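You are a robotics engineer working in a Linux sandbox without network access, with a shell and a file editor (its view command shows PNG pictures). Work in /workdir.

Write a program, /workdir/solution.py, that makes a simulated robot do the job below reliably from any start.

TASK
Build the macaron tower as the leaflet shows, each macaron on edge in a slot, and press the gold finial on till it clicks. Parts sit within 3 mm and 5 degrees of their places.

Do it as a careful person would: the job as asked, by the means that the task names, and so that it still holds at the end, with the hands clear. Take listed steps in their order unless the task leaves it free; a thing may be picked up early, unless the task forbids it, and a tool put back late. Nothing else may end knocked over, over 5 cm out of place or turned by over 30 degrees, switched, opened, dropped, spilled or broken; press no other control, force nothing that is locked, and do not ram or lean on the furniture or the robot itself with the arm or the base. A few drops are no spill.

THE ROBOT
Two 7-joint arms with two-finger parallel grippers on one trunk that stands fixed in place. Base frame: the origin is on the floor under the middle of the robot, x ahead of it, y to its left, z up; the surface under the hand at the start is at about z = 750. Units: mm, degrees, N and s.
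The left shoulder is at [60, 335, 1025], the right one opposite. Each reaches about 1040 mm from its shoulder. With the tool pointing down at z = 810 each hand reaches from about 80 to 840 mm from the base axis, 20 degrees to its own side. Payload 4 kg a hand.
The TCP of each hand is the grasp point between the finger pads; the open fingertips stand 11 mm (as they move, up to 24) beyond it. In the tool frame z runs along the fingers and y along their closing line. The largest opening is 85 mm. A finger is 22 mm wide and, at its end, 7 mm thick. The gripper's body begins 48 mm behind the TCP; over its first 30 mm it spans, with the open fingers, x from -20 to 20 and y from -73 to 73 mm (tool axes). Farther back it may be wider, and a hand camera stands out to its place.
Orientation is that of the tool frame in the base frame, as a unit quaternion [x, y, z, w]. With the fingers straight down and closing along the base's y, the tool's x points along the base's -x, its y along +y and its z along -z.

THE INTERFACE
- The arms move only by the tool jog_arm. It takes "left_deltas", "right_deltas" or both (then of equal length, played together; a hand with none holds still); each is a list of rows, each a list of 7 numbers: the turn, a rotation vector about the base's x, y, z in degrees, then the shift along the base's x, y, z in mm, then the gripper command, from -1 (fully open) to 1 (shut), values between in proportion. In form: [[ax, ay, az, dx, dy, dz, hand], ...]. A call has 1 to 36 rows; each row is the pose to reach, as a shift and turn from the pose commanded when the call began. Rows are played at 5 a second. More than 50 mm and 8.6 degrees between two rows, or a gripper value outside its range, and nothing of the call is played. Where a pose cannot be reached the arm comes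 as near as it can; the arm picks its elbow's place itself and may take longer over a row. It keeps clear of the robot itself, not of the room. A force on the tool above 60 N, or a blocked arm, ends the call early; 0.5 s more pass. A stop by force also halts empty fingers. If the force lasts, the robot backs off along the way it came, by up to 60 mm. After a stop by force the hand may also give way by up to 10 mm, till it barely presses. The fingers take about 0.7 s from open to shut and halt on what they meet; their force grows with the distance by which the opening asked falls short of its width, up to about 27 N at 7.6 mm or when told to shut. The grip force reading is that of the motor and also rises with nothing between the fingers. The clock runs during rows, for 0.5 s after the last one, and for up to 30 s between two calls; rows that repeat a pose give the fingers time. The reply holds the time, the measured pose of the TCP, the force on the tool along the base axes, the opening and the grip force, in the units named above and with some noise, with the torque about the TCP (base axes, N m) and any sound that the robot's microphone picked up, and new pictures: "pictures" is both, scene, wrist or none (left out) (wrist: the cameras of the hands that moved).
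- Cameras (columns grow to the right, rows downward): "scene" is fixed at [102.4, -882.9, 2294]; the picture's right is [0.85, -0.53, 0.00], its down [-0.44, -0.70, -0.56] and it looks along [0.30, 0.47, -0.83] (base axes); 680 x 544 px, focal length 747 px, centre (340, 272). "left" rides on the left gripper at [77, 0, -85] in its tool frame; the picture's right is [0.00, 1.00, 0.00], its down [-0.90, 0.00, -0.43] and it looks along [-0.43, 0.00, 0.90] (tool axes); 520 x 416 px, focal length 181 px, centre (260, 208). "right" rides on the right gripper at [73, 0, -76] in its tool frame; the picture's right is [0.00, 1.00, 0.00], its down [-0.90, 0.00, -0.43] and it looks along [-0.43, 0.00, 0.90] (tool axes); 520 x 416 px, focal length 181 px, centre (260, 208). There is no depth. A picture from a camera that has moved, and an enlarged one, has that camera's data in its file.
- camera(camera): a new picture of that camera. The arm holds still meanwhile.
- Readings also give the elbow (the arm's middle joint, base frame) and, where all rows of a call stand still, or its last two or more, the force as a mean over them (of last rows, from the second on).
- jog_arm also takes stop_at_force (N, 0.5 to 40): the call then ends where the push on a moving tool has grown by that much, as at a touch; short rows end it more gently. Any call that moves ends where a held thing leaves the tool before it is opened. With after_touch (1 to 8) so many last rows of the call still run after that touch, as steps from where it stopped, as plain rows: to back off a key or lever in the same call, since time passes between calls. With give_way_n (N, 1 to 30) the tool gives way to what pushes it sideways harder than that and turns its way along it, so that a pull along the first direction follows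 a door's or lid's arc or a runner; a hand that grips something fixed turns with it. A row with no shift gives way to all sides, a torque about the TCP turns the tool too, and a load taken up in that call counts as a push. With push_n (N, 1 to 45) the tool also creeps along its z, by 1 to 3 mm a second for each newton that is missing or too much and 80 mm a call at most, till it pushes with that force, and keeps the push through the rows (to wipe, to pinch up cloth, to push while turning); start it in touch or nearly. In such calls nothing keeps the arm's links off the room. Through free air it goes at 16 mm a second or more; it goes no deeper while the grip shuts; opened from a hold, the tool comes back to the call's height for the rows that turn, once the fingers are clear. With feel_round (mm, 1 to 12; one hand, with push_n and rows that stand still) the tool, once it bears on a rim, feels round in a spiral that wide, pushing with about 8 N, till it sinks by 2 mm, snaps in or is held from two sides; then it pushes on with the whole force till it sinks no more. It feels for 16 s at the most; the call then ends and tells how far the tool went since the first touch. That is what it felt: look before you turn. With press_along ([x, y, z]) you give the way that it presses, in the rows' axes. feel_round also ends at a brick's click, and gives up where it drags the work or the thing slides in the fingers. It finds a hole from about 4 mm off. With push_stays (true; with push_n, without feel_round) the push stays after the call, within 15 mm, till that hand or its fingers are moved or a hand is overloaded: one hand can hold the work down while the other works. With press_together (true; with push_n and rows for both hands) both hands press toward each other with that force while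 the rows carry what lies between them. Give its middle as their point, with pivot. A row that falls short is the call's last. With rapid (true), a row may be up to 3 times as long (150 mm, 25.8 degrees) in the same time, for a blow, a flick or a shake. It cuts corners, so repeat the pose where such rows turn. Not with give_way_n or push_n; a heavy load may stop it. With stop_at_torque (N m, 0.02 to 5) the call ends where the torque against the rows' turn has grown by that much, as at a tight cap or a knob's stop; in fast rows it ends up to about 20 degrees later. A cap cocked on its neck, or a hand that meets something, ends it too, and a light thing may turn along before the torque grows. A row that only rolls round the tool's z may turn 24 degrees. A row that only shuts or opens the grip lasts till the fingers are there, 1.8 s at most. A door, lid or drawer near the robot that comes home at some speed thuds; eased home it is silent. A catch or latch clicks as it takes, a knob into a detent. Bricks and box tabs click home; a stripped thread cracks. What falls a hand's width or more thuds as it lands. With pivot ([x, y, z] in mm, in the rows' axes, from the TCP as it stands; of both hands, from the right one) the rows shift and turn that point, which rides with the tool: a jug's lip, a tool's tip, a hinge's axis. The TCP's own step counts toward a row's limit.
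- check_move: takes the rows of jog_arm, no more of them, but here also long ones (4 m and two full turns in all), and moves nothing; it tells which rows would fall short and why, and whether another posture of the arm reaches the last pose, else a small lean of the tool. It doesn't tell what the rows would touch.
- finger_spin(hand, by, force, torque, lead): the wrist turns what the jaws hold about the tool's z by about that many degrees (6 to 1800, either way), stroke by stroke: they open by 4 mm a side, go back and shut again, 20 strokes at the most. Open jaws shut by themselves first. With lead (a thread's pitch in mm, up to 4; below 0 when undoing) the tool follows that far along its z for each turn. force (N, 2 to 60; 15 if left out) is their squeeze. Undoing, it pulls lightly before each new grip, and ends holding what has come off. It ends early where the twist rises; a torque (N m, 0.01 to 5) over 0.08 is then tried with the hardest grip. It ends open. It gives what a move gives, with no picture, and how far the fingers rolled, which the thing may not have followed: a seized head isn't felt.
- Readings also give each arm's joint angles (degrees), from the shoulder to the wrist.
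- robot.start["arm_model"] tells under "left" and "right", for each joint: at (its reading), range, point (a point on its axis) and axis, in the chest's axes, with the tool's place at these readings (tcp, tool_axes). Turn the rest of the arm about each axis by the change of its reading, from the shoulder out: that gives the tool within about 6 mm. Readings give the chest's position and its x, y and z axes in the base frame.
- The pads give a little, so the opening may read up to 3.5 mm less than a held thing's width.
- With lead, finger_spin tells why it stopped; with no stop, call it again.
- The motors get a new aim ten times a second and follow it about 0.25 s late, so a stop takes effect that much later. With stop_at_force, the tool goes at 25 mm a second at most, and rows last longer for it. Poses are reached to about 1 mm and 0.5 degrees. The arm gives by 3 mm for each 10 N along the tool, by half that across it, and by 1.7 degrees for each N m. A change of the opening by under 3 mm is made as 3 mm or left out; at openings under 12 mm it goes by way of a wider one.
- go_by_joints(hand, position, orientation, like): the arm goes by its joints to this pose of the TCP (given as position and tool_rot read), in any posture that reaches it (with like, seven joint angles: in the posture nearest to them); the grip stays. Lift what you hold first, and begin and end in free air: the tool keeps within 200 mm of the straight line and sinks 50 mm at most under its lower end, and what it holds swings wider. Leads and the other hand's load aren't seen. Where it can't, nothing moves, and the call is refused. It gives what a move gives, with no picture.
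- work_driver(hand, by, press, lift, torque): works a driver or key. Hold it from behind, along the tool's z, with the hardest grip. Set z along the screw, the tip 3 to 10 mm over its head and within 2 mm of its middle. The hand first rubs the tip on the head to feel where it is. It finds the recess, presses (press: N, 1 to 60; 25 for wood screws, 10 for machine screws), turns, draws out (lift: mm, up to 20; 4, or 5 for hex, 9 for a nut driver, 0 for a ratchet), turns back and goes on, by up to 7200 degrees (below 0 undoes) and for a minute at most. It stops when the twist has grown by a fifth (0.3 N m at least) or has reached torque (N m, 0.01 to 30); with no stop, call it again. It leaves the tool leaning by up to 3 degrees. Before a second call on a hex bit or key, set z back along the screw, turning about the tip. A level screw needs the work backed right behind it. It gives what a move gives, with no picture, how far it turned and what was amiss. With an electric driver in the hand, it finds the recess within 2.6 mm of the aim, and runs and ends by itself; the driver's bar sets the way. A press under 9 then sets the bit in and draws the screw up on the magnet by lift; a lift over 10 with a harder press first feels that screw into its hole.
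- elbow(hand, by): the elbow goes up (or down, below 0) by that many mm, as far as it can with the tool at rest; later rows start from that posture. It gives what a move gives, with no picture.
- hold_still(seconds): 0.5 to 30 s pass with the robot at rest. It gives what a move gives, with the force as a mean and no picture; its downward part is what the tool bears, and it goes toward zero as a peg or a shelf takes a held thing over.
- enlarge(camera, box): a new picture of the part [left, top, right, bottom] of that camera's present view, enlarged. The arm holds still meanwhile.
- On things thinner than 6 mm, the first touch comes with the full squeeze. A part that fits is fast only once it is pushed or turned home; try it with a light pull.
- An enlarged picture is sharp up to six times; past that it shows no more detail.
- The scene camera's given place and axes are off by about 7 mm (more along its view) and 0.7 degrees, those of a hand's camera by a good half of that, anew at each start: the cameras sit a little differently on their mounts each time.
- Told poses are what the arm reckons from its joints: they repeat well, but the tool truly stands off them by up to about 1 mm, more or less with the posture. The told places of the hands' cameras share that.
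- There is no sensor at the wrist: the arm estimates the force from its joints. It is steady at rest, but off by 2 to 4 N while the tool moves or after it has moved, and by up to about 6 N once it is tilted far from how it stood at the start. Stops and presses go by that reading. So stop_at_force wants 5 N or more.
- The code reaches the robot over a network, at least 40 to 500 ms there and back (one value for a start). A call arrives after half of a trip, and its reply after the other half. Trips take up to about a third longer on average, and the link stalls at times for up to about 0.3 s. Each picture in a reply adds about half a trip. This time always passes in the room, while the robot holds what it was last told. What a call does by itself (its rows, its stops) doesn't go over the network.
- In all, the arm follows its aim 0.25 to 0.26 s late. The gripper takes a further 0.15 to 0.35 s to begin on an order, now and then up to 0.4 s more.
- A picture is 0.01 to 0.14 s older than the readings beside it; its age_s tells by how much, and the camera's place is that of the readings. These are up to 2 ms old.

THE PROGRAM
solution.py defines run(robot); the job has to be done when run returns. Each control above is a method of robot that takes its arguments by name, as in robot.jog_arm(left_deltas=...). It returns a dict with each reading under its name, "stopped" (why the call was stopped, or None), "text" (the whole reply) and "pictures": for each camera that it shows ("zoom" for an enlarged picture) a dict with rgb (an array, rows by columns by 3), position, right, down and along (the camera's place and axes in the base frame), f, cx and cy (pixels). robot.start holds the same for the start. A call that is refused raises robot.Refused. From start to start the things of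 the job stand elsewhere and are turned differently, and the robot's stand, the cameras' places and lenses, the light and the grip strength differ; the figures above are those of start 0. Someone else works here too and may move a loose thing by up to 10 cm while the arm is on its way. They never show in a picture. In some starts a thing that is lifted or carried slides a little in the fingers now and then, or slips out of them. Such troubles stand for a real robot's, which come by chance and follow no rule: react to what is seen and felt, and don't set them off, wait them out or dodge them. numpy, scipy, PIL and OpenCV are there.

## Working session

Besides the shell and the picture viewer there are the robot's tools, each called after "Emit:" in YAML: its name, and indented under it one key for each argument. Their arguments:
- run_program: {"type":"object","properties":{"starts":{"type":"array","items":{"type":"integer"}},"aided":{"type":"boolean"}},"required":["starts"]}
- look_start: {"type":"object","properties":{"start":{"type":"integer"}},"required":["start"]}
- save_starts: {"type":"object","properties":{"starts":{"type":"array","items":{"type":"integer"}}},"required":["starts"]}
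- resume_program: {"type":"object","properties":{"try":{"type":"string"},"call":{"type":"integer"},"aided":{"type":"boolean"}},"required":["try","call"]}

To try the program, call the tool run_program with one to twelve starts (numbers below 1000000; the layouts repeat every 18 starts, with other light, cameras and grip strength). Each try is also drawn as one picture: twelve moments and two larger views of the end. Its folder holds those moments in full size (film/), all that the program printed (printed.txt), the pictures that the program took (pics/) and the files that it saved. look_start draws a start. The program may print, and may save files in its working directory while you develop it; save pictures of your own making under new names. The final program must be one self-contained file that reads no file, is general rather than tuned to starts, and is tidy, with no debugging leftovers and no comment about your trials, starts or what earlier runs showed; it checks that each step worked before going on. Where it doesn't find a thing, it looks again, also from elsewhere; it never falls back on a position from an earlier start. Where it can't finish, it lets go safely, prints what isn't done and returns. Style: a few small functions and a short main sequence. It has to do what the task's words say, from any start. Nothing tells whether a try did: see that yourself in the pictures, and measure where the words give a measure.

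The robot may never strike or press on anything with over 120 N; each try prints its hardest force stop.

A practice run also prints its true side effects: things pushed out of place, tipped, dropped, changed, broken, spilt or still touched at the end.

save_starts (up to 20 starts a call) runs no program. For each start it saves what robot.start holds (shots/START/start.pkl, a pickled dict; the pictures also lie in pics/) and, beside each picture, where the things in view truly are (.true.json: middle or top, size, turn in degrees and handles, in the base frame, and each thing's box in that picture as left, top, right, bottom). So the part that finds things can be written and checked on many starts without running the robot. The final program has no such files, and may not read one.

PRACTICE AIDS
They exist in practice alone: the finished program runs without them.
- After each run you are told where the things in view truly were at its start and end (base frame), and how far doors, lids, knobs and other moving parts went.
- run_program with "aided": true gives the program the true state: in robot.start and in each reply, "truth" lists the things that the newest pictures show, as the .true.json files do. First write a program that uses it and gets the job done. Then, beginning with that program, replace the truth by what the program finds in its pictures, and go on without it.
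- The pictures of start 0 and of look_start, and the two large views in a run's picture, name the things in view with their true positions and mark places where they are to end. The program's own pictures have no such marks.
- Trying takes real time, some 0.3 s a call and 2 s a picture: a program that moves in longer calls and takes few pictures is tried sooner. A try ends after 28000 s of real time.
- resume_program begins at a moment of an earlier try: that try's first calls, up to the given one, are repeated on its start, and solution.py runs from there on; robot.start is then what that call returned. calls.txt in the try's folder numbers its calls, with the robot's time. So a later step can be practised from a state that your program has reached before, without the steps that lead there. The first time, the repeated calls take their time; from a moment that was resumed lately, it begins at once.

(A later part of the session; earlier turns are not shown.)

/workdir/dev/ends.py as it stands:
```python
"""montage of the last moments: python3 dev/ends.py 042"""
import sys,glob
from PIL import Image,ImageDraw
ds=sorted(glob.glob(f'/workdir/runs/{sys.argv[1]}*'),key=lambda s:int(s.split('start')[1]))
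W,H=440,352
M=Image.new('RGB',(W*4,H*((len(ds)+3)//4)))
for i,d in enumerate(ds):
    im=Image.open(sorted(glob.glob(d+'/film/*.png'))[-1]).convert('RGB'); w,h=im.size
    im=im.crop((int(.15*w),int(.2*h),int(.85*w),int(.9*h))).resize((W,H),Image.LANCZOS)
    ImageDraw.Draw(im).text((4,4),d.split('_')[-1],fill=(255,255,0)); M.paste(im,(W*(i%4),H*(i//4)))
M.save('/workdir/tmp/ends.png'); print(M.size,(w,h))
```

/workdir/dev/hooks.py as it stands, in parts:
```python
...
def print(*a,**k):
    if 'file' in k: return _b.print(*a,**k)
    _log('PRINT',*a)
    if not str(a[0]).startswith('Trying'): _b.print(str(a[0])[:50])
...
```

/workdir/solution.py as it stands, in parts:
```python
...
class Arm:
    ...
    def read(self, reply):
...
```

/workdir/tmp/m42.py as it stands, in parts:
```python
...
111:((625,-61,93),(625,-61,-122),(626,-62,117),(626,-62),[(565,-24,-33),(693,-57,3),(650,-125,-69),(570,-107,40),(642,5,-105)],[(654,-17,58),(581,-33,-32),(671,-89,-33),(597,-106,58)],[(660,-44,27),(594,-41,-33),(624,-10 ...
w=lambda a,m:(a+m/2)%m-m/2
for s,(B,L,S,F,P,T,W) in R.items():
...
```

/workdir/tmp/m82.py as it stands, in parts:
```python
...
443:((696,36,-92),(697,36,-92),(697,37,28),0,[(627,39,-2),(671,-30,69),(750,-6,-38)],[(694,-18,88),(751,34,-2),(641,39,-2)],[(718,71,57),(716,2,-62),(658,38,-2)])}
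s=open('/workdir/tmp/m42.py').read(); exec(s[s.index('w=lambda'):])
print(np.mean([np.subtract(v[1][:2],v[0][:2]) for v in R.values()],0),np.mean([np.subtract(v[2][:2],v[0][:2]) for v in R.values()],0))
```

Emit:
run_program:
  starts: [444,445,446,447,448,449,456,457,458,459,460,461]

```text
start 444: the program ran to its end; ended at 1080 s after 864 calls; force stops 0; side effects: none; picture: runs/083_start444/film.png
truly, at the start (base frame, mm): tower base middle [662.0, -8.0, 773.0], turned 102.0 degrees; tower column middle [707.0, 394.0, 776.0], turned -32.0 degrees; large tier middle [858.0, 271.0, 768.0], turned -84.0 degrees; tower column middle [599.0, -386.0, 776.0], turned 95.0 degrees; small tier middle [853.0, -297.0, 768.0], turned -86.0 degrees; purple macaron middle [627.0, 272.0, 780.0], turned 2.0 degrees; purple macaron middle [612.0, -234.0, 780.0], turned -1.0 degrees; purple macaron middle [706.0, 160.0, 780.0], turned 2.0 degrees; purple macaron middle [687.0, -177.0, 780.0], turned -1.0 degrees; purple macaron middle [632.0, 156.0, 780.0], turned 2.0 degrees; teal macaron middle [686.0, -235.0, 780.0], turned -1.0 degrees; teal macaron middle [630.0, 214.0, 780.0], turned 2.0 degrees; teal macaron middle [701.0, 275.0, 780.0], turned 2.0 degrees; teal macaron middle [612.0, -292.0, 780.0], turned -1.0 degrees; white macaron middle [613.0, -176.0, 780.0], turned -1.0 degrees; white macaron middle [703.0, 218.0, 780.0], turned 2.0 degrees
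truly, at the end (base frame, mm): tower base middle [662.0, -8.0, 773.0], turned 102.0 degrees; large tier middle [662.0, -8.0, 842.0], turned -114.0 degrees; small tier middle [663.0, -8.0, 906.0], turned -113.0 degrees; purple macaron middle [598.0, 20.0, 784.0], turned -24.0 degrees; purple macaron middle [616.0, -59.0, 784.0], turned 48.0 degrees; purple macaron middle [697.0, -67.0, 784.0], turned -60.0 degrees; purple macaron middle [729.0, 6.0, 784.0], turned 12.0 degrees; purple macaron middle [668.0, 61.0, 784.0], turned -95.0 degrees; teal macaron middle [641.0, -57.0, 848.0], turned 67.0 degrees; teal macaron middle [614.0, 14.0, 848.0], turned -24.0 degrees; teal macaron middle [711.0, -30.0, 848.0], turned -24.0 degrees; teal macaron middle [683.0, 40.0, 848.0], turned 66.0 degrees; white macaron middle [668.0, -49.0, 912.0], turned 97.0 degrees; white macaron middle [627.0, 7.0, 912.0], turned -23.0 degrees; white macaron middle [694.0, 14.0, 912.0], turned 37.0 degrees; tower finial middle [663.0, -8.0, 941.0], turned 87.0 degrees
The tower is built.

start 445: the program ran to its end; ended at 1326 s after 1058 calls; force stops 0; side effects: none; picture: runs/083_start445/film.png
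truly, at the start (base frame, mm): tower base middle [723.0, 44.0, 773.0], turned -94.0 degrees; tower column middle [742.0, 446.0, 776.0], turned -145.0 degrees; large tier middle [769.0, 264.0, 768.0], turned -73.0 degrees; tower column middle [456.0, -285.0, 776.0], turned -122.0 degrees; small tier middle [800.0, -151.0, 768.0], turned 173.0 degrees; purple macaron middle [498.0, 237.0, 780.0], turned -5.0 degrees; purple macaron middle [604.0, -193.0, 780.0], turned 3.0 degrees; purple macaron middle [562.0, 115.0, 780.0], turned -5.0 degrees; purple macaron middle [675.0, -132.0, 780.0], turned 3.0 degrees; purple macaron middle [489.0, 121.0, 780.0], turned -5.0 degrees; teal macaron middle [678.0, -190.0, 780.0], turned 3.0 degrees; teal macaron middle [494.0, 179.0, 780.0], turned -5.0 degrees; teal macaron middle [572.0, 230.0, 780.0], turned -5.0 degrees; teal macaron middle [607.0, -251.0, 780.0], turned 3.0 degrees; white macaron middle [601.0, -136.0, 780.0], turned 3.0 degrees; white macaron middle [567.0, 173.0, 780.0], turned -5.0 degrees
truly, at the end (base frame, mm): tower base middle [723.0, 44.0, 773.0], turned -94.0 degrees; large tier middle [724.0, 43.0, 842.0], turned -93.0 degrees; small tier middle [724.0, 42.0, 906.0], turned 148.0 degrees; purple macaron middle [777.0, -1.0, 784.0], turned -40.0 degrees; purple macaron middle [697.0, -22.0, 784.0], turned 68.0 degrees; purple macaron middle [655.0, 48.0, 784.0], turned -4.0 degrees; teal macaron middle [722.0, -11.0, 848.0], turned 87.0 degrees; teal macaron middle [668.0, 45.0, 848.0], turned -3.0 degrees; white macaron middle [683.0, 44.0, 912.0], turned -2.0 degrees; white macaron middle [743.0, 6.0, 912.0], turned 118.0 degrees; white macaron middle [745.0, 75.0, 912.0], turned 58.0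 degrees; tower finial middle [724.0, 42.0, 941.0], turned 10.0 degrees; macaron rack middle [530.0, 176.0, 763.0], turned -95.0 degrees
Trying again: the column slipped out of the fingers.
Trying again: the finial slipped out of the fingers.
Trying again: the finial slipped out of the fingers.
The tower is built.

start 446: the program ran to its end; ended at 1230 s after 1051 calls; force stops 0; side effects: none; picture: runs/083_start446/film.png
truly, at the start (base frame, mm): tower base middle [689.0, 98.0, 773.0], turned -92.0 degrees; tower column middle [466.0, 397.0, 776.0], turned -176.0 degrees; large tier middle [795.0, 369.0, 768.0], turned -93.0 degrees; tower column middle [809.0, -108.0, 776.0], turned 68.0 degrees; small tier middle [859.0, -227.0, 768.0], turned 166.0 degrees; purple macaron middle [550.0, 361.0, 780.0], turned 0.0 degrees; purple macaron middle [545.0, -119.0, 780.0], turned -33.0 degrees; purple macaron middle [623.0, 244.0, 780.0], turned 0.0 degrees; purple macaron middle [639.0, -111.0, 780.0], turned -33.0 degrees; purple macaron middle [549.0, 245.0, 780.0], turned 0.0 degrees; teal macaron middle [607.0, -159.0, 780.0], turned -33.0 degrees; teal macaron middle [549.0, 303.0, 780.0], turned 0.0 degrees; teal macaron middle [624.0, 360.0, 780.0], turned 0.0 degrees; teal macaron middle [513.0, -167.0, 780.0], turned -33.0 degrees; white macaron middle [577.0, -70.0, 780.0], turned -33.0 degrees; white macaron middle [623.0, 302.0, 780.0], turned 0.0 degrees
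truly, at the end (base frame, mm): tower base middle [689.0, 98.0, 773.0], turned -92.0 degrees; large tier middle [689.0, 98.0, 842.0], turned -92.0 degrees; small tier middle [689.0, 98.0, 906.0], turned 149.0 degrees; purple macaron middle [618.0, 100.0, 784.0], turned -1.0 degrees; purple macaron middle [665.0, 31.0, 784.0], turned 70.0 degrees; purple macaron middle [670.0, 165.0, 784.0], turned -74.0 degrees; teal macaron middle [634.0, 101.0, 848.0], turned -2.0 degrees; teal macaron middle [691.0, 150.0, 848.0], turned -92.0 degrees; teal macaron middle [687.0, 44.0, 848.0], turned 88.0 degrees; white macaron middle [708.0, 64.0, 912.0], turned -62.0 degrees; white macaron middle [651.0, 99.0, 912.0], turned -1.0 degrees; white macaron middle [710.0, 133.0, 912.0], turned 58.0 degrees; tower finial middle [689.0, 98.0, 941.0], turned -121.0 degrees; macaron rack middle [586.0, 302.0, 763.0], turned -91.0 degrees; macaron rack middle [576.0, -139.0, 763.0], turned -123.0 degrees
Trying again: the column slipped out of the fingers.
The tower is built.

start 447: the program ran to its end; ended at 974 s after 830 calls; force stops 0; side effects: none; picture: runs/083_start447/film.png
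truly, at the start (base frame, mm): tower base middle [604.0, -4.0, 773.0], turned -89.0 degrees; tower column middle [627.0, 381.0, 776.0], turned 87.0 degrees; large tier middle [779.0, 303.0, 768.0], turned -4.0 degrees; tower column middle [679.0, -404.0, 776.0], turned 68.0 degrees; small tier middle [823.0, -389.0, 768.0], turned -87.0 degrees; purple macaron middle [518.0, 301.0, 780.0], turned -11.0 degrees; purple macaron middle [495.0, -233.0, 780.0], turned -4.0 degrees; purple macaron middle [569.0, 173.0, 780.0], turned -11.0 degrees; purple macaron middle [573.0, -181.0, 780.0], turned -4.0 degrees; purple macaron middle [497.0, 187.0, 780.0], turned -11.0 degrees; teal macaron middle [569.0, -239.0, 780.0], turned -4.0 degrees; teal macaron middle [507.0, 244.0, 780.0], turned -11.0 degrees; teal macaron middle [591.0, 287.0, 780.0], turned -11.0 degrees; teal macaron middle [491.0, -291.0, 780.0], turned -4.0 degrees; white macaron middle [499.0, -175.0, 780.0], turned -4.0 degrees; white macaron middle [580.0, 230.0, 780.0], turned -11.0 degrees
truly, at the end (base frame, mm): tower base middle [604.0, -4.0, 773.0], turned -90.0 degrees; large tier middle [604.0, -4.0, 842.0], turned -89.0 degrees; small tier middle [604.0, -4.0, 906.0], turned -88.0 degrees; purple macaron middle [534.0, -6.0, 784.0], turned 1.0 degrees; purple macaron middle [583.0, -71.0, 784.0], turned 72.0 degrees; purple macaron middle [662.0, -46.0, 784.0], turned -36.0 degrees; teal macaron middle [550.0, -6.0, 848.0], turned 1.0 degrees; teal macaron middle [605.0, -57.0, 848.0], turned 91.0 degrees; white macaron middle [622.0, 30.0, 912.0], turned 62.0 degrees; white macaron middle [624.0, -37.0, 912.0], turned -58.0 degrees; white macaron middle [564.0, -4.0, 912.0], turned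 2.0 degrees; tower finial middle [604.0, -4.0, 941.0], turned -123.0 degrees; macaron rack middle [532.0, -236.0, 763.0], turned -94.0 degrees; macaron rack middle [544.0, 237.0, 763.0], turned -101.0 degrees
The tower is built.

start 448: the program ran to its end; ended at 970 s after 821 calls; force stops 0; side effects: none; picture: runs/083_start448/film.png
truly, at the start (base frame, mm): tower base middle [634.0, 98.0, 773.0], turned -179.0 degrees; tower column middle [549.0, 517.0, 776.0], turned -121.0 degrees; large tier middle [796.0, 486.0, 768.0], turned 113.0 degrees; tower column middle [554.0, -343.0, 776.0], turned -42.0 degrees; small tier middle [787.0, -286.0, 768.0], turned -176.0 degrees; purple macaron middle [504.0, 390.0, 780.0], turned 2.0 degrees; purple macaron middle [577.0, -154.0, 780.0], turned -12.0 degrees; purple macaron middle [583.0, 277.0, 780.0], turned 2.0 degrees; purple macaron middle [661.0, -113.0, 780.0], turned -12.0 degrees; purple macaron middle [509.0, 274.0, 780.0], turned 2.0 degrees; teal macaron middle [649.0, -169.0, 780.0], turned -12.0 degrees; teal macaron middle [507.0, 332.0, 780.0], turned 2.0 degrees; teal macaron middle [578.0, 393.0, 780.0], turned 2.0 degrees; teal macaron middle [565.0, -211.0, 780.0], turned -12.0 degrees; white macaron middle [588.0, -98.0, 780.0], turned -12.0 degrees; white macaron middle [581.0, 335.0, 780.0], turned 2.0 degrees
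truly, at the end (base frame, mm): tower base middle [634.0, 98.0, 773.0], turned -179.0 degrees; tower column middle [634.0, 98.0, 810.0], turned 1.0 degrees; large tier middle [634.0, 98.0, 842.0], turned 73.0 degrees; tower column middle [634.0, 97.0, 874.0], turned 167.0 degrees; small tier middle [634.0, 98.0, 906.0], turned -107.0 degrees; purple macaron middle [633.0, 168.0, 784.0], turned -90.0 degrees; purple macaron middle [595.0, 42.0, 784.0], turned 55.0 degrees; purple macaron middle [676.0, 41.0, 784.0], turned -53.0 degrees; purple macaron middle [568.0, 118.0, 784.0], turned -17.0 degrees; purple macaron middle [702.0, 121.0, 784.0], turned 18.0 degrees; teal macaron middle [619.0, 47.0, 848.0], turned 73.0 degrees; teal macaron middle [582.0, 114.0, 848.0], turned -17.0 degrees; teal macaron middle [685.0, 83.0, 848.0], turned -17.0 degrees; teal macaron middle [648.0, 148.0, 848.0], turned 73.0 degrees; white macaron middle [643.0, 57.0, 912.0], turned -77.0 degrees; white macaron middle [597.0, 109.0, 912.0], turned -17.0 degrees
The tower is built.

start 449: the program ran to its end; ended at 1009 s after 870 calls; force stops 0; side effects: none; picture: runs/083_start449/film.png
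truly, at the start (base frame, mm): tower base middle [620.0, -69.0, 773.0], turned -97.0 degrees; tower column middle [611.0, 333.0, 776.0], turned -94.0 degrees; large tier middle [747.0, 226.0, 768.0], turned -92.0 degrees; tower column middle [515.0, -443.0, 776.0], turned 4.0 degrees; small tier middle [777.0, -396.0, 768.0], turned -124.0 degrees; purple macaron middle [470.0, 195.0, 780.0], turned 28.0 degrees; purple macaron middle [487.0, -299.0, 780.0], turned -1.0 degrees; purple macaron middle [590.0, 128.0, 780.0], turned 28.0 degrees; purple macaron middle [561.0, -242.0, 780.0], turned -1.0 degrees; purple macaron middle [524.0, 93.0, 780.0], turned 28.0 degrees; teal macaron middle [561.0, -300.0, 780.0], turned -1.0 degrees; teal macaron middle [497.0, 144.0, 780.0], turned 28.0 degrees; teal macaron middle [535.0, 230.0, 780.0], turned 28.0 degrees; teal macaron middle [486.0, -357.0, 780.0], turned -1.0 degrees; white macaron middle [487.0, -241.0, 780.0], turned -1.0 degrees; white macaron middle [562.0, 179.0, 780.0], turned 28.0 degrees
truly, at the end (base frame, mm): tower base middle [620.0, -69.0, 773.0], turned -97.0 degrees; large tier middle [620.0, -68.0, 842.0], turned -97.0 degrees; small tier middle [620.0, -68.0, 906.0], turned -98.0 degrees; purple macaron middle [607.0, -1.0, 784.0], turned -79.0 degrees; purple macaron middle [682.0, -35.0, 784.0], turned 29.0 degrees; purple macaron middle [550.0, -61.0, 784.0], turned -6.0 degrees; purple macaron middle [590.0, -134.0, 784.0], turned 65.0 degrees; teal macaron middle [626.0, -16.0, 848.0], turned -97.0 degrees; teal macaron middle [568.0, -63.0, 848.0], turned -7.0 degrees; teal macaron middle [675.0, -75.0, 848.0], turned -6.0 degrees; white macaron middle [645.0, -35.0, 912.0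], turned 52.0 degrees; white macaron middle [635.0, -104.0, 912.0], turned -68.0 degrees; white macaron middle [580.0, -64.0, 912.0], turned -7.0 degrees; tower finial middle [620.0, -68.0, 941.0], turned 101.0 degrees; macaron rack middle [524.0, -301.0, 763.0], turned -90.0 degrees; macaron rack middle [530.0, 161.0, 763.0], turned -62.0 degrees
The tower is built.

start 456: the program ran to its end; ended at 1519 s after 1055 calls; force stops 0; side effects: none; picture: runs/083_start456/film.png
truly, at the start (base frame, mm): tower base middle [654.0, 44.0, 773.0], turned -91.0 degrees; tower column middle [480.0, 49.0, 776.0], turned -98.0 degrees; large tier middle [778.0, 384.0, 768.0], turned 99.0 degrees; tower column middle [386.0, -331.0, 776.0], turned -59.0 degrees; small tier middle [740.0, -155.0, 768.0], turned -94.0 degrees; purple macaron middle [480.0, 328.0, 780.0], turned -18.0 degrees; purple macaron middle [499.0, -172.0, 780.0], turned -4.0 degrees; purple macaron middle [514.0, 195.0, 780.0], turned -18.0 degrees; purple macaron middle [577.0, -119.0, 780.0], turned -4.0 degrees; purple macaron middle [444.0, 218.0, 780.0], turned -18.0 degrees; teal macaron middle [573.0, -177.0, 780.0], turned -4.0 degrees; teal macaron middle [462.0, 273.0, 780.0], turned -18.0 degrees; teal macaron middle [550.0, 305.0, 780.0], turned -18.0 degrees; teal macaron middle [495.0, -230.0, 780.0], turned -4.0 degrees; white macaron middle [503.0, -114.0, 780.0], turned -4.0 degrees; white macaron middle [532.0, 250.0, 780.0], turned -18.0 degrees
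truly, at the end (base frame, mm): tower base middle [654.0, 44.0, 773.0], turned -91.0 degrees; large tier middle [654.0, 45.0, 842.0], turned 90.0 degrees; small tier middle [654.0, 45.0, 906.0], turned -91.0 degrees; purple macaron middle [584.0, 46.0, 784.0], turned -1.0 degrees; purple macaron middle [634.0, 111.0, 784.0], turned -73.0 degrees; purple macaron middle [631.0, -21.0, 784.0], turned 71.0 degrees; teal macaron middle [601.0, 44.0, 848.0], turned 0.0 degrees; teal macaron middle [655.0, 97.0, 848.0], turned -90.0 degrees; teal macaron middle [654.0, -10.0, 848.0], turned 90.0 degrees; white macaron middle [673.0, 78.0, 912.0], turned 59.0 degrees; white macaron middle [674.0, 9.0, 912.0], turned -61.0 degrees; white macaron middle [615.0, 45.0, 912.0], turned -1.0 degrees; tower finial middle [654.0, 45.0, 941.0], turned -32.0 degrees; macaron rack middle [497.0, 262.0, 763.0], turned -108.0 degrees; macaron rack middle [536.0, -176.0, 763.0], turned -94.0 degrees
Trying again: the large tier slipped out of the fingers.
Trying again: the fingers missed the large tier.
Trying again: the white macaron is not where it was.
Trying again: the finial slipped out of the fingers.
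The tower is built.

start 457: the program ran to its end; ended at 1033 s after 863 calls; force stops 0; side effects: none; picture: runs/083_start457/film.png
truly, at the start (base frame, mm): tower base middle [612.0, -49.0, 773.0], turned -89.0 degrees; tower column middle [528.0, 335.0, 776.0], turned -113.0 degrees; large tier middle [801.0, 275.0, 768.0], turned -24.0 degrees; tower column middle [698.0, -550.0, 776.0], turned 13.0 degrees; small tier middle [828.0, -391.0, 768.0], turned -135.0 degrees; purple macaron middle [532.0, 230.0, 780.0], turned -10.0 degrees; purple macaron middle [452.0, -297.0, 780.0], turned 34.0 degrees; purple macaron middle [584.0, 103.0, 780.0], turned -10.0 degrees; purple macaron middle [480.0, -208.0, 780.0], turned 34.0 degrees; purple macaron middle [512.0, 116.0, 780.0], turned -10.0 degrees; teal macaron middle [513.0, -256.0, 780.0], turned 34.0 degrees; teal macaron middle [522.0, 173.0, 780.0], turned -10.0 degrees; teal macaron middle [605.0, 217.0, 780.0], turned -10.0 degrees; teal macaron middle [484.0, -345.0, 780.0], turned 34.0 degrees; white macaron middle [419.0, -249.0, 780.0], turned 34.0 degrees; white macaron middle [595.0, 160.0, 780.0], turned -10.0 degrees
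truly, at the end (base frame, mm): tower base middle [612.0, -49.0, 773.0], turned -89.0 degrees; tower column middle [612.0, -49.0, 874.0], turned 144.0 degrees; large tier middle [612.0, -49.0, 842.0], turned -88.0 degrees; small tier middle [613.0, -49.0, 906.0], turned -89.0 degrees; purple macaron middle [590.0, 16.0, 784.0], turned -71.0 degrees; purple macaron middle [593.0, -114.0, 784.0], turned 73.0 degrees; purple macaron middle [668.0, -88.0, 784.0], turned -35.0 degrees; purple macaron middle [669.0, -5.0, 784.0], turned 37.0 degrees; purple macaron middle [542.0, -50.0, 784.0], turned 2.0 degrees; teal macaron middle [614.0, -103.0, 848.0], turned 91.0 degrees; teal macaron middle [559.0, -51.0, 848.0], turned 2.0 degrees; teal macaron middle [611.0, 4.0, 848.0], turned -88.0 degrees; teal macaron middle [667.0, -47.0, 848.0], turned 2.0 degrees; white macaron middle [632.0, -15.0, 912.0], turned 61.0 degrees; white macaron middle [632.0, -82.0, 912.0], turned -59.0 degrees; white macaron middle [573.0, -49.0, 912.0], turned 0.0 degrees
The tower is built.

start 458: the program ran to its end; ended at 1264 s after 875 calls; force stops 0; side effects: none; picture: runs/083_start458/film.png
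truly, at the start (base frame, mm): tower base middle [701.0, 37.0, 773.0], turned 82.0 degrees; tower column middle [410.0, 263.0, 776.0], turned -82.0 degrees; large tier middle [586.0, 476.0, 768.0], turned 12.0 degrees; tower column middle [592.0, -204.0, 776.0], turned -41.0 degrees; small tier middle [884.0, -275.0, 768.0], turned 98.0 degrees; purple macaron middle [536.0, 310.0, 780.0], turned 13.0 degrees; purple macaron middle [453.0, -69.0, 780.0], turned 9.0 degrees; purple macaron middle [635.0, 214.0, 780.0], turned 13.0 degrees; purple macaron middle [517.0, 0.0, 780.0], turned 9.0 degrees; purple macaron middle [563.0, 197.0, 780.0], turned 13.0 degrees; teal macaron middle [526.0, -58.0, 780.0], turned 9.0 degrees; teal macaron middle [550.0, 254.0, 780.0], turned 13.0 degrees; teal macaron middle [608.0, 327.0, 780.0], turned 13.0 degrees; teal macaron middle [462.0, -127.0, 780.0], turned 9.0 degrees; white macaron middle [444.0, -12.0, 780.0], turned 9.0 degrees; white macaron middle [622.0, 271.0, 780.0], turned 13.0 degrees
truly, at the end (base frame, mm): tower base middle [701.0, 37.0, 773.0], turned 82.0 degrees; tower column middle [701.0, 37.0, 810.0], turned 18.0 degrees; large tier middle [701.0, 37.0, 842.0], turned -62.0 degrees; tower column middle [701.0, 37.0, 874.0], turned -68.0 degrees; small tier middle [701.0, 37.0, 906.0], turned 179.0 degrees; purple macaron middle [652.0, 85.0, 784.0], turned -44.0 degrees; purple macaron middle [733.0, 100.0, 784.0], turned 63.0 degrees; purple macaron middle [712.0, -32.0, 784.0], turned -81.0 degrees; purple macaron middle [640.0, 5.0, 784.0], turned 28.0 degrees; purple macaron middle [769.0, 27.0, 784.0], turned -9.0 degrees; teal macaron middle [749.0, 62.0, 848.0], turned 29.0 degrees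; teal macaron middle [726.0, -9.0, 848.0], turned -62.0 degrees; teal macaron middle [675.0, 83.0, 848.0], turned -62.0 degrees; teal macaron middle [655.0, 11.0, 848.0], turned 28.0 degrees; white macaron middle [701.0, 77.0, 912.0], turned -91.0 degrees; white macaron middle [734.0, 16.0, 912.0], turned -31.0 degrees
Trying again: the fingers did not get to the finial.
The tower is built.

start 459: the program ran to its end; ended at 1202 s after 866 calls; force stops 0; side effects: none; picture: runs/083_start459/film.png
truly, at the start (base frame, mm): tower base middle [595.0, -15.0, 773.0], turned 88.0 degrees; tower column middle [687.0, 387.0, 776.0], turned -25.0 degrees; large tier middle [865.0, 342.0, 768.0], turned -82.0 degrees; tower column middle [489.0, -381.0, 776.0], turned 93.0 degrees; small tier middle [769.0, -319.0, 768.0], turned 5.0 degrees; purple macaron middle [572.0, 286.0, 780.0], turned 4.0 degrees; purple macaron middle [527.0, -257.0, 780.0], turned -5.0 degrees; purple macaron middle [653.0, 175.0, 780.0], turned 4.0 degrees; purple macaron middle [606.0, -207.0, 780.0], turned -5.0 degrees; purple macaron middle [579.0, 170.0, 780.0], turned 4.0 degrees; teal macaron middle [601.0, -264.0, 780.0], turned -5.0 degrees; teal macaron middle [576.0, 228.0, 780.0], turned 4.0 degrees; teal macaron middle [646.0, 291.0, 780.0], turned 4.0 degrees; teal macaron middle [522.0, -315.0, 780.0], turned -5.0 degrees; white macaron middle [533.0, -200.0, 780.0], turned -5.0 degrees; white macaron middle [649.0, 233.0, 780.0], turned 4.0 degrees
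truly, at the end (base frame, mm): tower base middle [595.0, -15.0, 773.0], turned 88.0 degrees; large tier middle [595.0, -15.0, 842.0], turned -147.0 degrees; small tier middle [594.0, -15.0, 906.0], turned 63.0 degrees; purple macaron middle [666.0, -19.0, 784.0], turned -2.0 degrees; purple macaron middle [614.0, -82.0, 784.0], turned 105.0 degrees; purple macaron middle [535.0, -54.0, 784.0], turned 33.0 degrees; teal macaron middle [550.0, -44.0, 848.0], turned 32.0 degrees; teal macaron middle [624.0, -62.0, 848.0], turned -57.0 degrees; white macaron middle [631.0, -34.0, 912.0], turned -27.0 degrees; white macaron middle [592.0, 23.0, 912.0], turned -87.0 degrees; white macaron middle [562.0, -36.0, 912.0], turned 33.0 degrees; tower finial middle [594.0, -15.0, 941.0], turned -140.0 degrees; macaron rack middle [564.0, -261.0, 763.0], turned -95.0 degrees; macaron rack middle [612.0, 230.0, 763.0], turned -86.0 degrees
The tower is built.

start 460: the program ran to its end; ended at 1068 s after 907 calls; force stops 0; side effects: none; picture: runs/083_start460/film.png
truly, at the start (base frame, mm): tower base middle [722.0, 45.0, 773.0], turned -94.0 degrees; tower column middle [639.0, 414.0, 776.0], turned 11.0 degrees; large tier middle [834.0, 386.0, 768.0], turned -86.0 degrees; tower column middle [592.0, -365.0, 776.0], turned -100.0 degrees; small tier middle [850.0, -330.0, 768.0], turned -143.0 degrees; purple macaron middle [554.0, 308.0, 780.0], turned 15.0 degrees; purple macaron middle [554.0, -213.0, 780.0], turned -3.0 degrees; purple macaron middle [655.0, 215.0, 780.0], turned 15.0 degrees; purple macaron middle [630.0, -159.0, 780.0], turned -3.0 degrees; purple macaron middle [584.0, 196.0, 780.0], turned 15.0 degrees; teal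 macaron middle [628.0, -217.0, 780.0], turned -3.0 degrees; teal macaron middle [569.0, 252.0, 780.0], turned 15.0 degrees; teal macaron middle [625.0, 327.0, 780.0], turned 15.0 degrees; teal macaron middle [551.0, -271.0, 780.0], turned -3.0 degrees; white macaron middle [556.0, -155.0, 780.0], turned -3.0 degrees; white macaron middle [640.0, 271.0, 780.0], turned 15.0 degrees
truly, at the end (base frame, mm): tower base middle [722.0, 45.0, 773.0], turned -94.0 degrees; large tier middle [722.0, 45.0, 842.0], turned -92.0 degrees; small tier middle [723.0, 46.0, 906.0], turned -92.0 degrees; purple macaron middle [705.0, 112.0, 784.0], turned -76.0 degrees; purple macaron middle [695.0, -21.0, 784.0], turned 68.0 degrees; purple macaron middle [775.0, 1.0, 784.0], turned -39.0 degrees; purple macaron middle [781.0, 84.0, 784.0], turned 32.0 degrees; purple macaron middle [653.0, 50.0, 784.0], turned -3.0 degrees; teal macaron middle [666.0, 47.0, 848.0], turned -2.0 degrees; teal macaron middle [724.0, 100.0, 848.0], turned 88.0 degrees; teal macaron middle [719.0, -8.0, 848.0], turned 88.0 degrees; white macaron middle [682.0, 47.0, 912.0], turned -2.0 degrees; white macaron middle [741.0, 11.0, 912.0], turned -63.0 degrees; white macaron middle [745.0, 80.0, 912.0], turned 58.0 degrees; tower finial middle [723.0, 46.0, 941.0], turned 142.0 degrees; macaron rack middle [604.0, 262.0, 763.0], turned -75.0 degrees
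The tower is built.

start 461: the program ran to its end; ended at 1186 s after 993 calls; force stops 0; side effects: none; picture: runs/083_start461/film.png
truly, at the start (base frame, mm): tower base middle [696.0, 36.0, 773.0], turned -92.0 degrees; tower column middle [815.0, 423.0, 776.0], turned -82.0 degrees; large tier middle [857.0, 292.0, 768.0], turned -89.0 degrees; tower column middle [666.0, -437.0, 776.0], turned 85.0 degrees; small tier middle [867.0, -319.0, 768.0], turned 2.0 degrees; purple macaron middle [644.0, 343.0, 780.0], turned -10.0 degrees; purple macaron middle [653.0, -180.0, 780.0], turned 0.0 degrees; purple macaron middle [697.0, 216.0, 780.0], turned -10.0 degrees; purple macaron middle [727.0, -122.0, 780.0], turned 0.0 degrees; purple macaron middle [624.0, 229.0, 780.0], turned -10.0 degrees; teal macaron middle [727.0, -180.0, 780.0], turned 0.0 degrees; teal macaron middle [634.0, 286.0, 780.0], turned -10.0 degrees; teal macaron middle [717.0, 331.0, 780.0], turned -10.0 degrees; teal macaron middle [653.0, -238.0, 780.0], turned 0.0 degrees; white macaron middle [653.0, -122.0, 780.0], turned 0.0 degrees; white macaron middle [707.0, 273.0, 780.0], turned -10.0 degrees
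truly, at the end (base frame, mm): tower base middle [696.0, 36.0, 773.0], turned -92.0 degrees; large tier middle [696.0, 36.0, 842.0], turned -92.0 degrees; small tier middle [696.0, 36.0, 906.0], turned 28.0 degrees; purple macaron middle [671.0, -28.0, 784.0], turned 70.0 degrees; purple macaron middle [750.0, -7.0, 784.0], turned -38.0 degrees; purple macaron middle [627.0, 38.0, 784.0], turned -2.0 degrees; teal macaron middle [695.0, -20.0, 848.0], turned 88.0 degrees; teal macaron middle [643.0, 38.0, 848.0], turned -2.0 degrees; white macaron middle [655.0, 38.0, 912.0], turned -2.0 degrees; white macaron middle [714.0, 2.0, 912.0], turned -62.0 degrees; white macaron middle [718.0, 70.0, 912.0], turned 57.0 degrees; tower finial middle [696.0, 36.0, 941.0], turned 164.0 degrees; macaron rack middle [670.0, 279.0, 763.0], turned -100.0 degrees
Trying again: the small tier slipped out of the fingers.
Trying again: the finial is not where it was.
The tower is built.
```

```bash
cd /workdir && cat > tmp/m83.py <<'E'
import numpy as np
R={444:((662,-8,102),(662,-8,-114),(663,-8,-113),0,[(598,20,-24),(616,-59,48),(697,-67,-60),(729,6,12),(668,61,-95)],[(641,-57,67),(614,14,-24),(711,-30,-24),(683,40,66)],[(668,-49,97),(627,7,-23),(694,14,37)]),
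445:((723,44,-94),(724,43,-93),(724,42,148),0,[(777,-1,-40),(697,-22,68),(655,48,-4)],[(722,-11,87),(668,45,-3)],[(683,44,-2),(743,6,118),(745,75,58)]),
446:((689,98,-92),(689,98,-92),(689,98,149),0,[(618,100,-1),(665,31,70),(670,165,-74)],[(634,101,-2),(691,150,-92),(687,44,88)],[(708,64,-62),(651,99,-1),(710,133,58)]),
447:((604,-4,-90),(604,-4,-89),(604,-4,-88),0,[(534,-6,1),(583,-71,72),(662,-46,-36)],[(550,-6,1),(605,-57,91)],[(622,30,62),(624,-37,-58),(564,-4,2)]),
448:((634,98,-179),(634,98,73),(634,98,-107),0,[(633,168,-90),(595,42,55),(676,41,-53),(568,118,-17),(702,121,18)],[(619,47,73),(582,114,-17),(685,83,-17),(648,148,73)],[(643,57,-77),(597,109,-17)]),
449:((620,-69,-97),(620,-68,-97),(620,-68,-98),0,[(607,-1,-79),(682,-35,29),(550,-61,-6),(590,-134,65)],[(626,-16,-97),(568,-63,-7),(675,-75,-6)],[(645,-35,52),(635,-104,-68),(580,-64,-7)]),
456:((654,44,-91),(654,45,90),(654,45,-91),0,[(584,46,-1),(634,111,-73),(631,-21,71)],[(601,44,0),(655,97,-90),(654,-10,90)],[(673,78,59),(674,9,-61),(615,45,-1)]),
457:((612,-49,-89),(612,-49,-88),(613,-49,-89),0,[(590,16,-71),(593,-114,73),(668,-88,-35),(669,-5,37),(542,-50,2)],[(614,-103,91),(559,-51,2),(611,4,-88),(667,-47,2)],[(632,-15,61),(632,-82,-59),(573,-49,0)]),
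458:((701,37,82),(701,37,-62),(701,37,179),0,[(652,85,-44),(733,100,63),(712,-32,-81),(640,5,28),(769,27,-9)],[(749,62,29),(726,-9,-62),(675,83,-62),(655,11,28)],[(701,77,-91),(734,16,-31)]),
459:((595,-15,88),(595,-15,-147),(594,-15,63),0,[(666,-19,-2),(614,-82,105),(535,-54,33)],[(550,-44,32),(624,-62,-57)],[(631,-34,-27),(592,23,-87),(562,-36,33)]),
460:((722,45,-94),(722,45,-92),(723,46,-92),0,[(705,112,-76),(695,-21,68),(775,1,-39),(781,84,32),(653,50,-3)],[(666,47,-2),(724,100,88),(719,-8,88)],[(682,47,-2),(741,11,-63),(745,80,58)]),
461:((696,36,-92),(696,36,-92),(696,36,28),0,[(671,-28,70),(750,-7,-38),(627,38,-2)],[(695,-20,88),(643,38,-2)],[(655,38,-2),(714,2,-62),(718,70,57)])}
s=open('/workdir/tmp/m42.py').read(); exec(s[s.index('w=lambda'):])
print(np.mean([np.subtract(v[1][:2],v[0][:2]) for v in R.values()],0),np.mean([np.subtract(v[2][:2],v[0][:2]) for v in R.values()],0))
E
python3 tmp/m83.py | sed 's/np.float64//g'; python3 dev/ends.py 083; cat runs/08[23]_*/printed.txt | sort | uniq -c; grep -l slipped runs/08[23]_*/printed.txt | wc -l; cmp solution.py tmp/final_v33.py && cmp solution.py runs/083_start461/solution.py && echo same; grep -c -E 'truth|pickle|_log|open\(' solution.py; awk 'length>120' solution.py | wc -l
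```

```text
444 macaron vs own slot 2.3  vs base 2.2  turn 1 | tiers off axis [(0.0), (1.0)] turn 0.0 1.0
445 macaron vs own slot 2.2  vs base 3.2  turn 2 | tiers off axis [(1.4), (2.2)] turn 1.0 2.0
446 macaron vs own slot 2.0  vs base 2.0  turn 1 | tiers off axis [(0.0), (0.0)] turn 0.0 1.0
447 macaron vs own slot 2.0  vs base 2.1  turn 2 | tiers off axis [(0.0), (0.0)] turn 1.0 2.0
448 macaron vs own slot 2.4  vs base 2.4  turn 1 | tiers off axis [(0.0), (0.0)] turn 0.0 0.0
449 macaron vs own slot 2.2  vs base 2.3  turn 1 | tiers off axis [(1.0), (1.0)] turn 0.0 -1.0
456 macaron vs own slot 2.2  vs base 1.6  turn 1 | tiers off axis [(1.0), (1.0)] turn 1.0 0.0
457 macaron vs own slot 2.4  vs base 2.4  turn 1 | tiers off axis [(0.0), (1.0)] turn 1.0 0.0
458 macaron vs own slot 1.8  vs base 1.8  turn 1 | tiers off axis [(0.0), (0.0)] turn 0.0 1.0
459 macaron vs own slot 2.0  vs base 2.5  turn 2 | tiers off axis [(0.0), (1.0)] turn -1.0 -1.0
460 macaron vs own slot 2.0  vs base 2.8  turn 2 | tiers off axis [(0.0), (1.4)] turn 2.0 2.0
461 macaron vs own slot 2.2  vs base 2.2  turn 1 | tiers off axis [(0.0), (0.0)] turn 0.0 0.0
[0.08333333 0.08333333] [0.25       0.08333333]
(1760, 1056) (640, 400)
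     24 The tower is built.
      2 Trying again: the column slipped out of the fingers.
      1 Trying again: the fingers did not get to the finial.
      3 Trying again: the fingers missed the large tier.
      2 Trying again: the finial is not where it was.
      8 Trying again: the finial slipped out of the fingers.
      1 Trying again: the large tier slipped out of the fingers.
      2 Trying again: the small tier slipped out of the fingers.
      1 Trying again: the white macaron is not where it was.
9
same
0
0
```

View /workdir/tmp/ends.png

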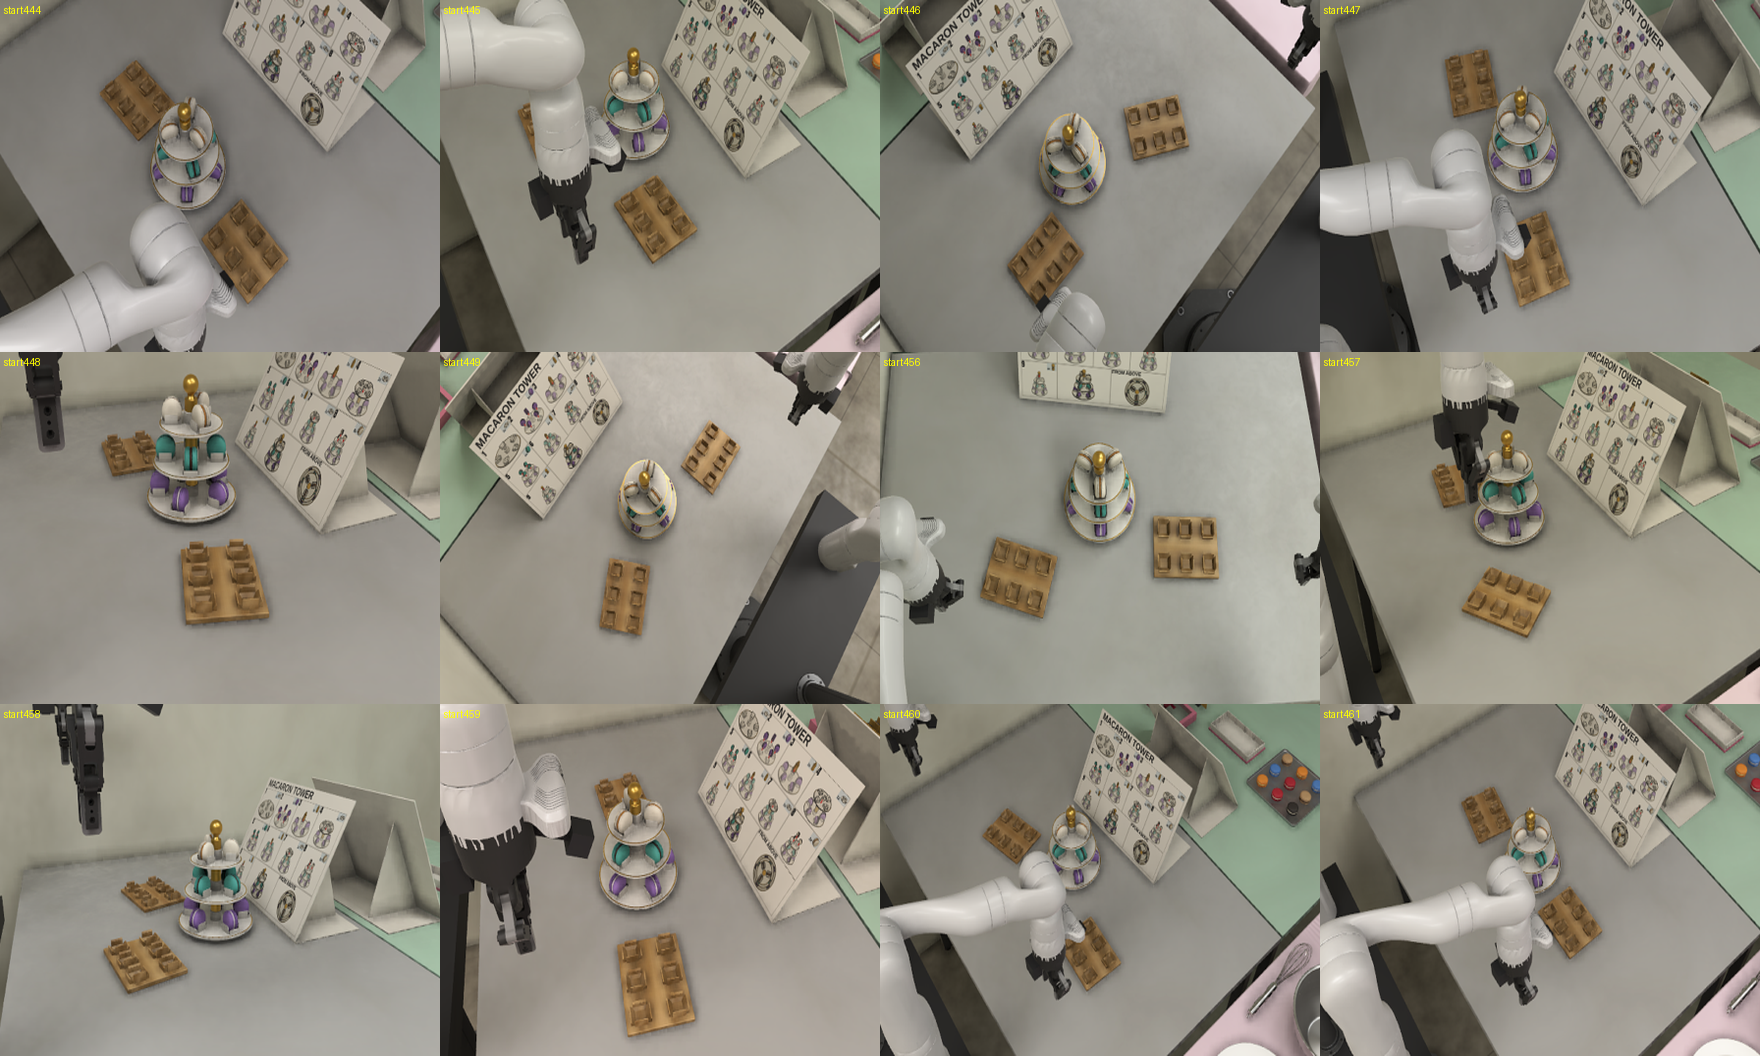

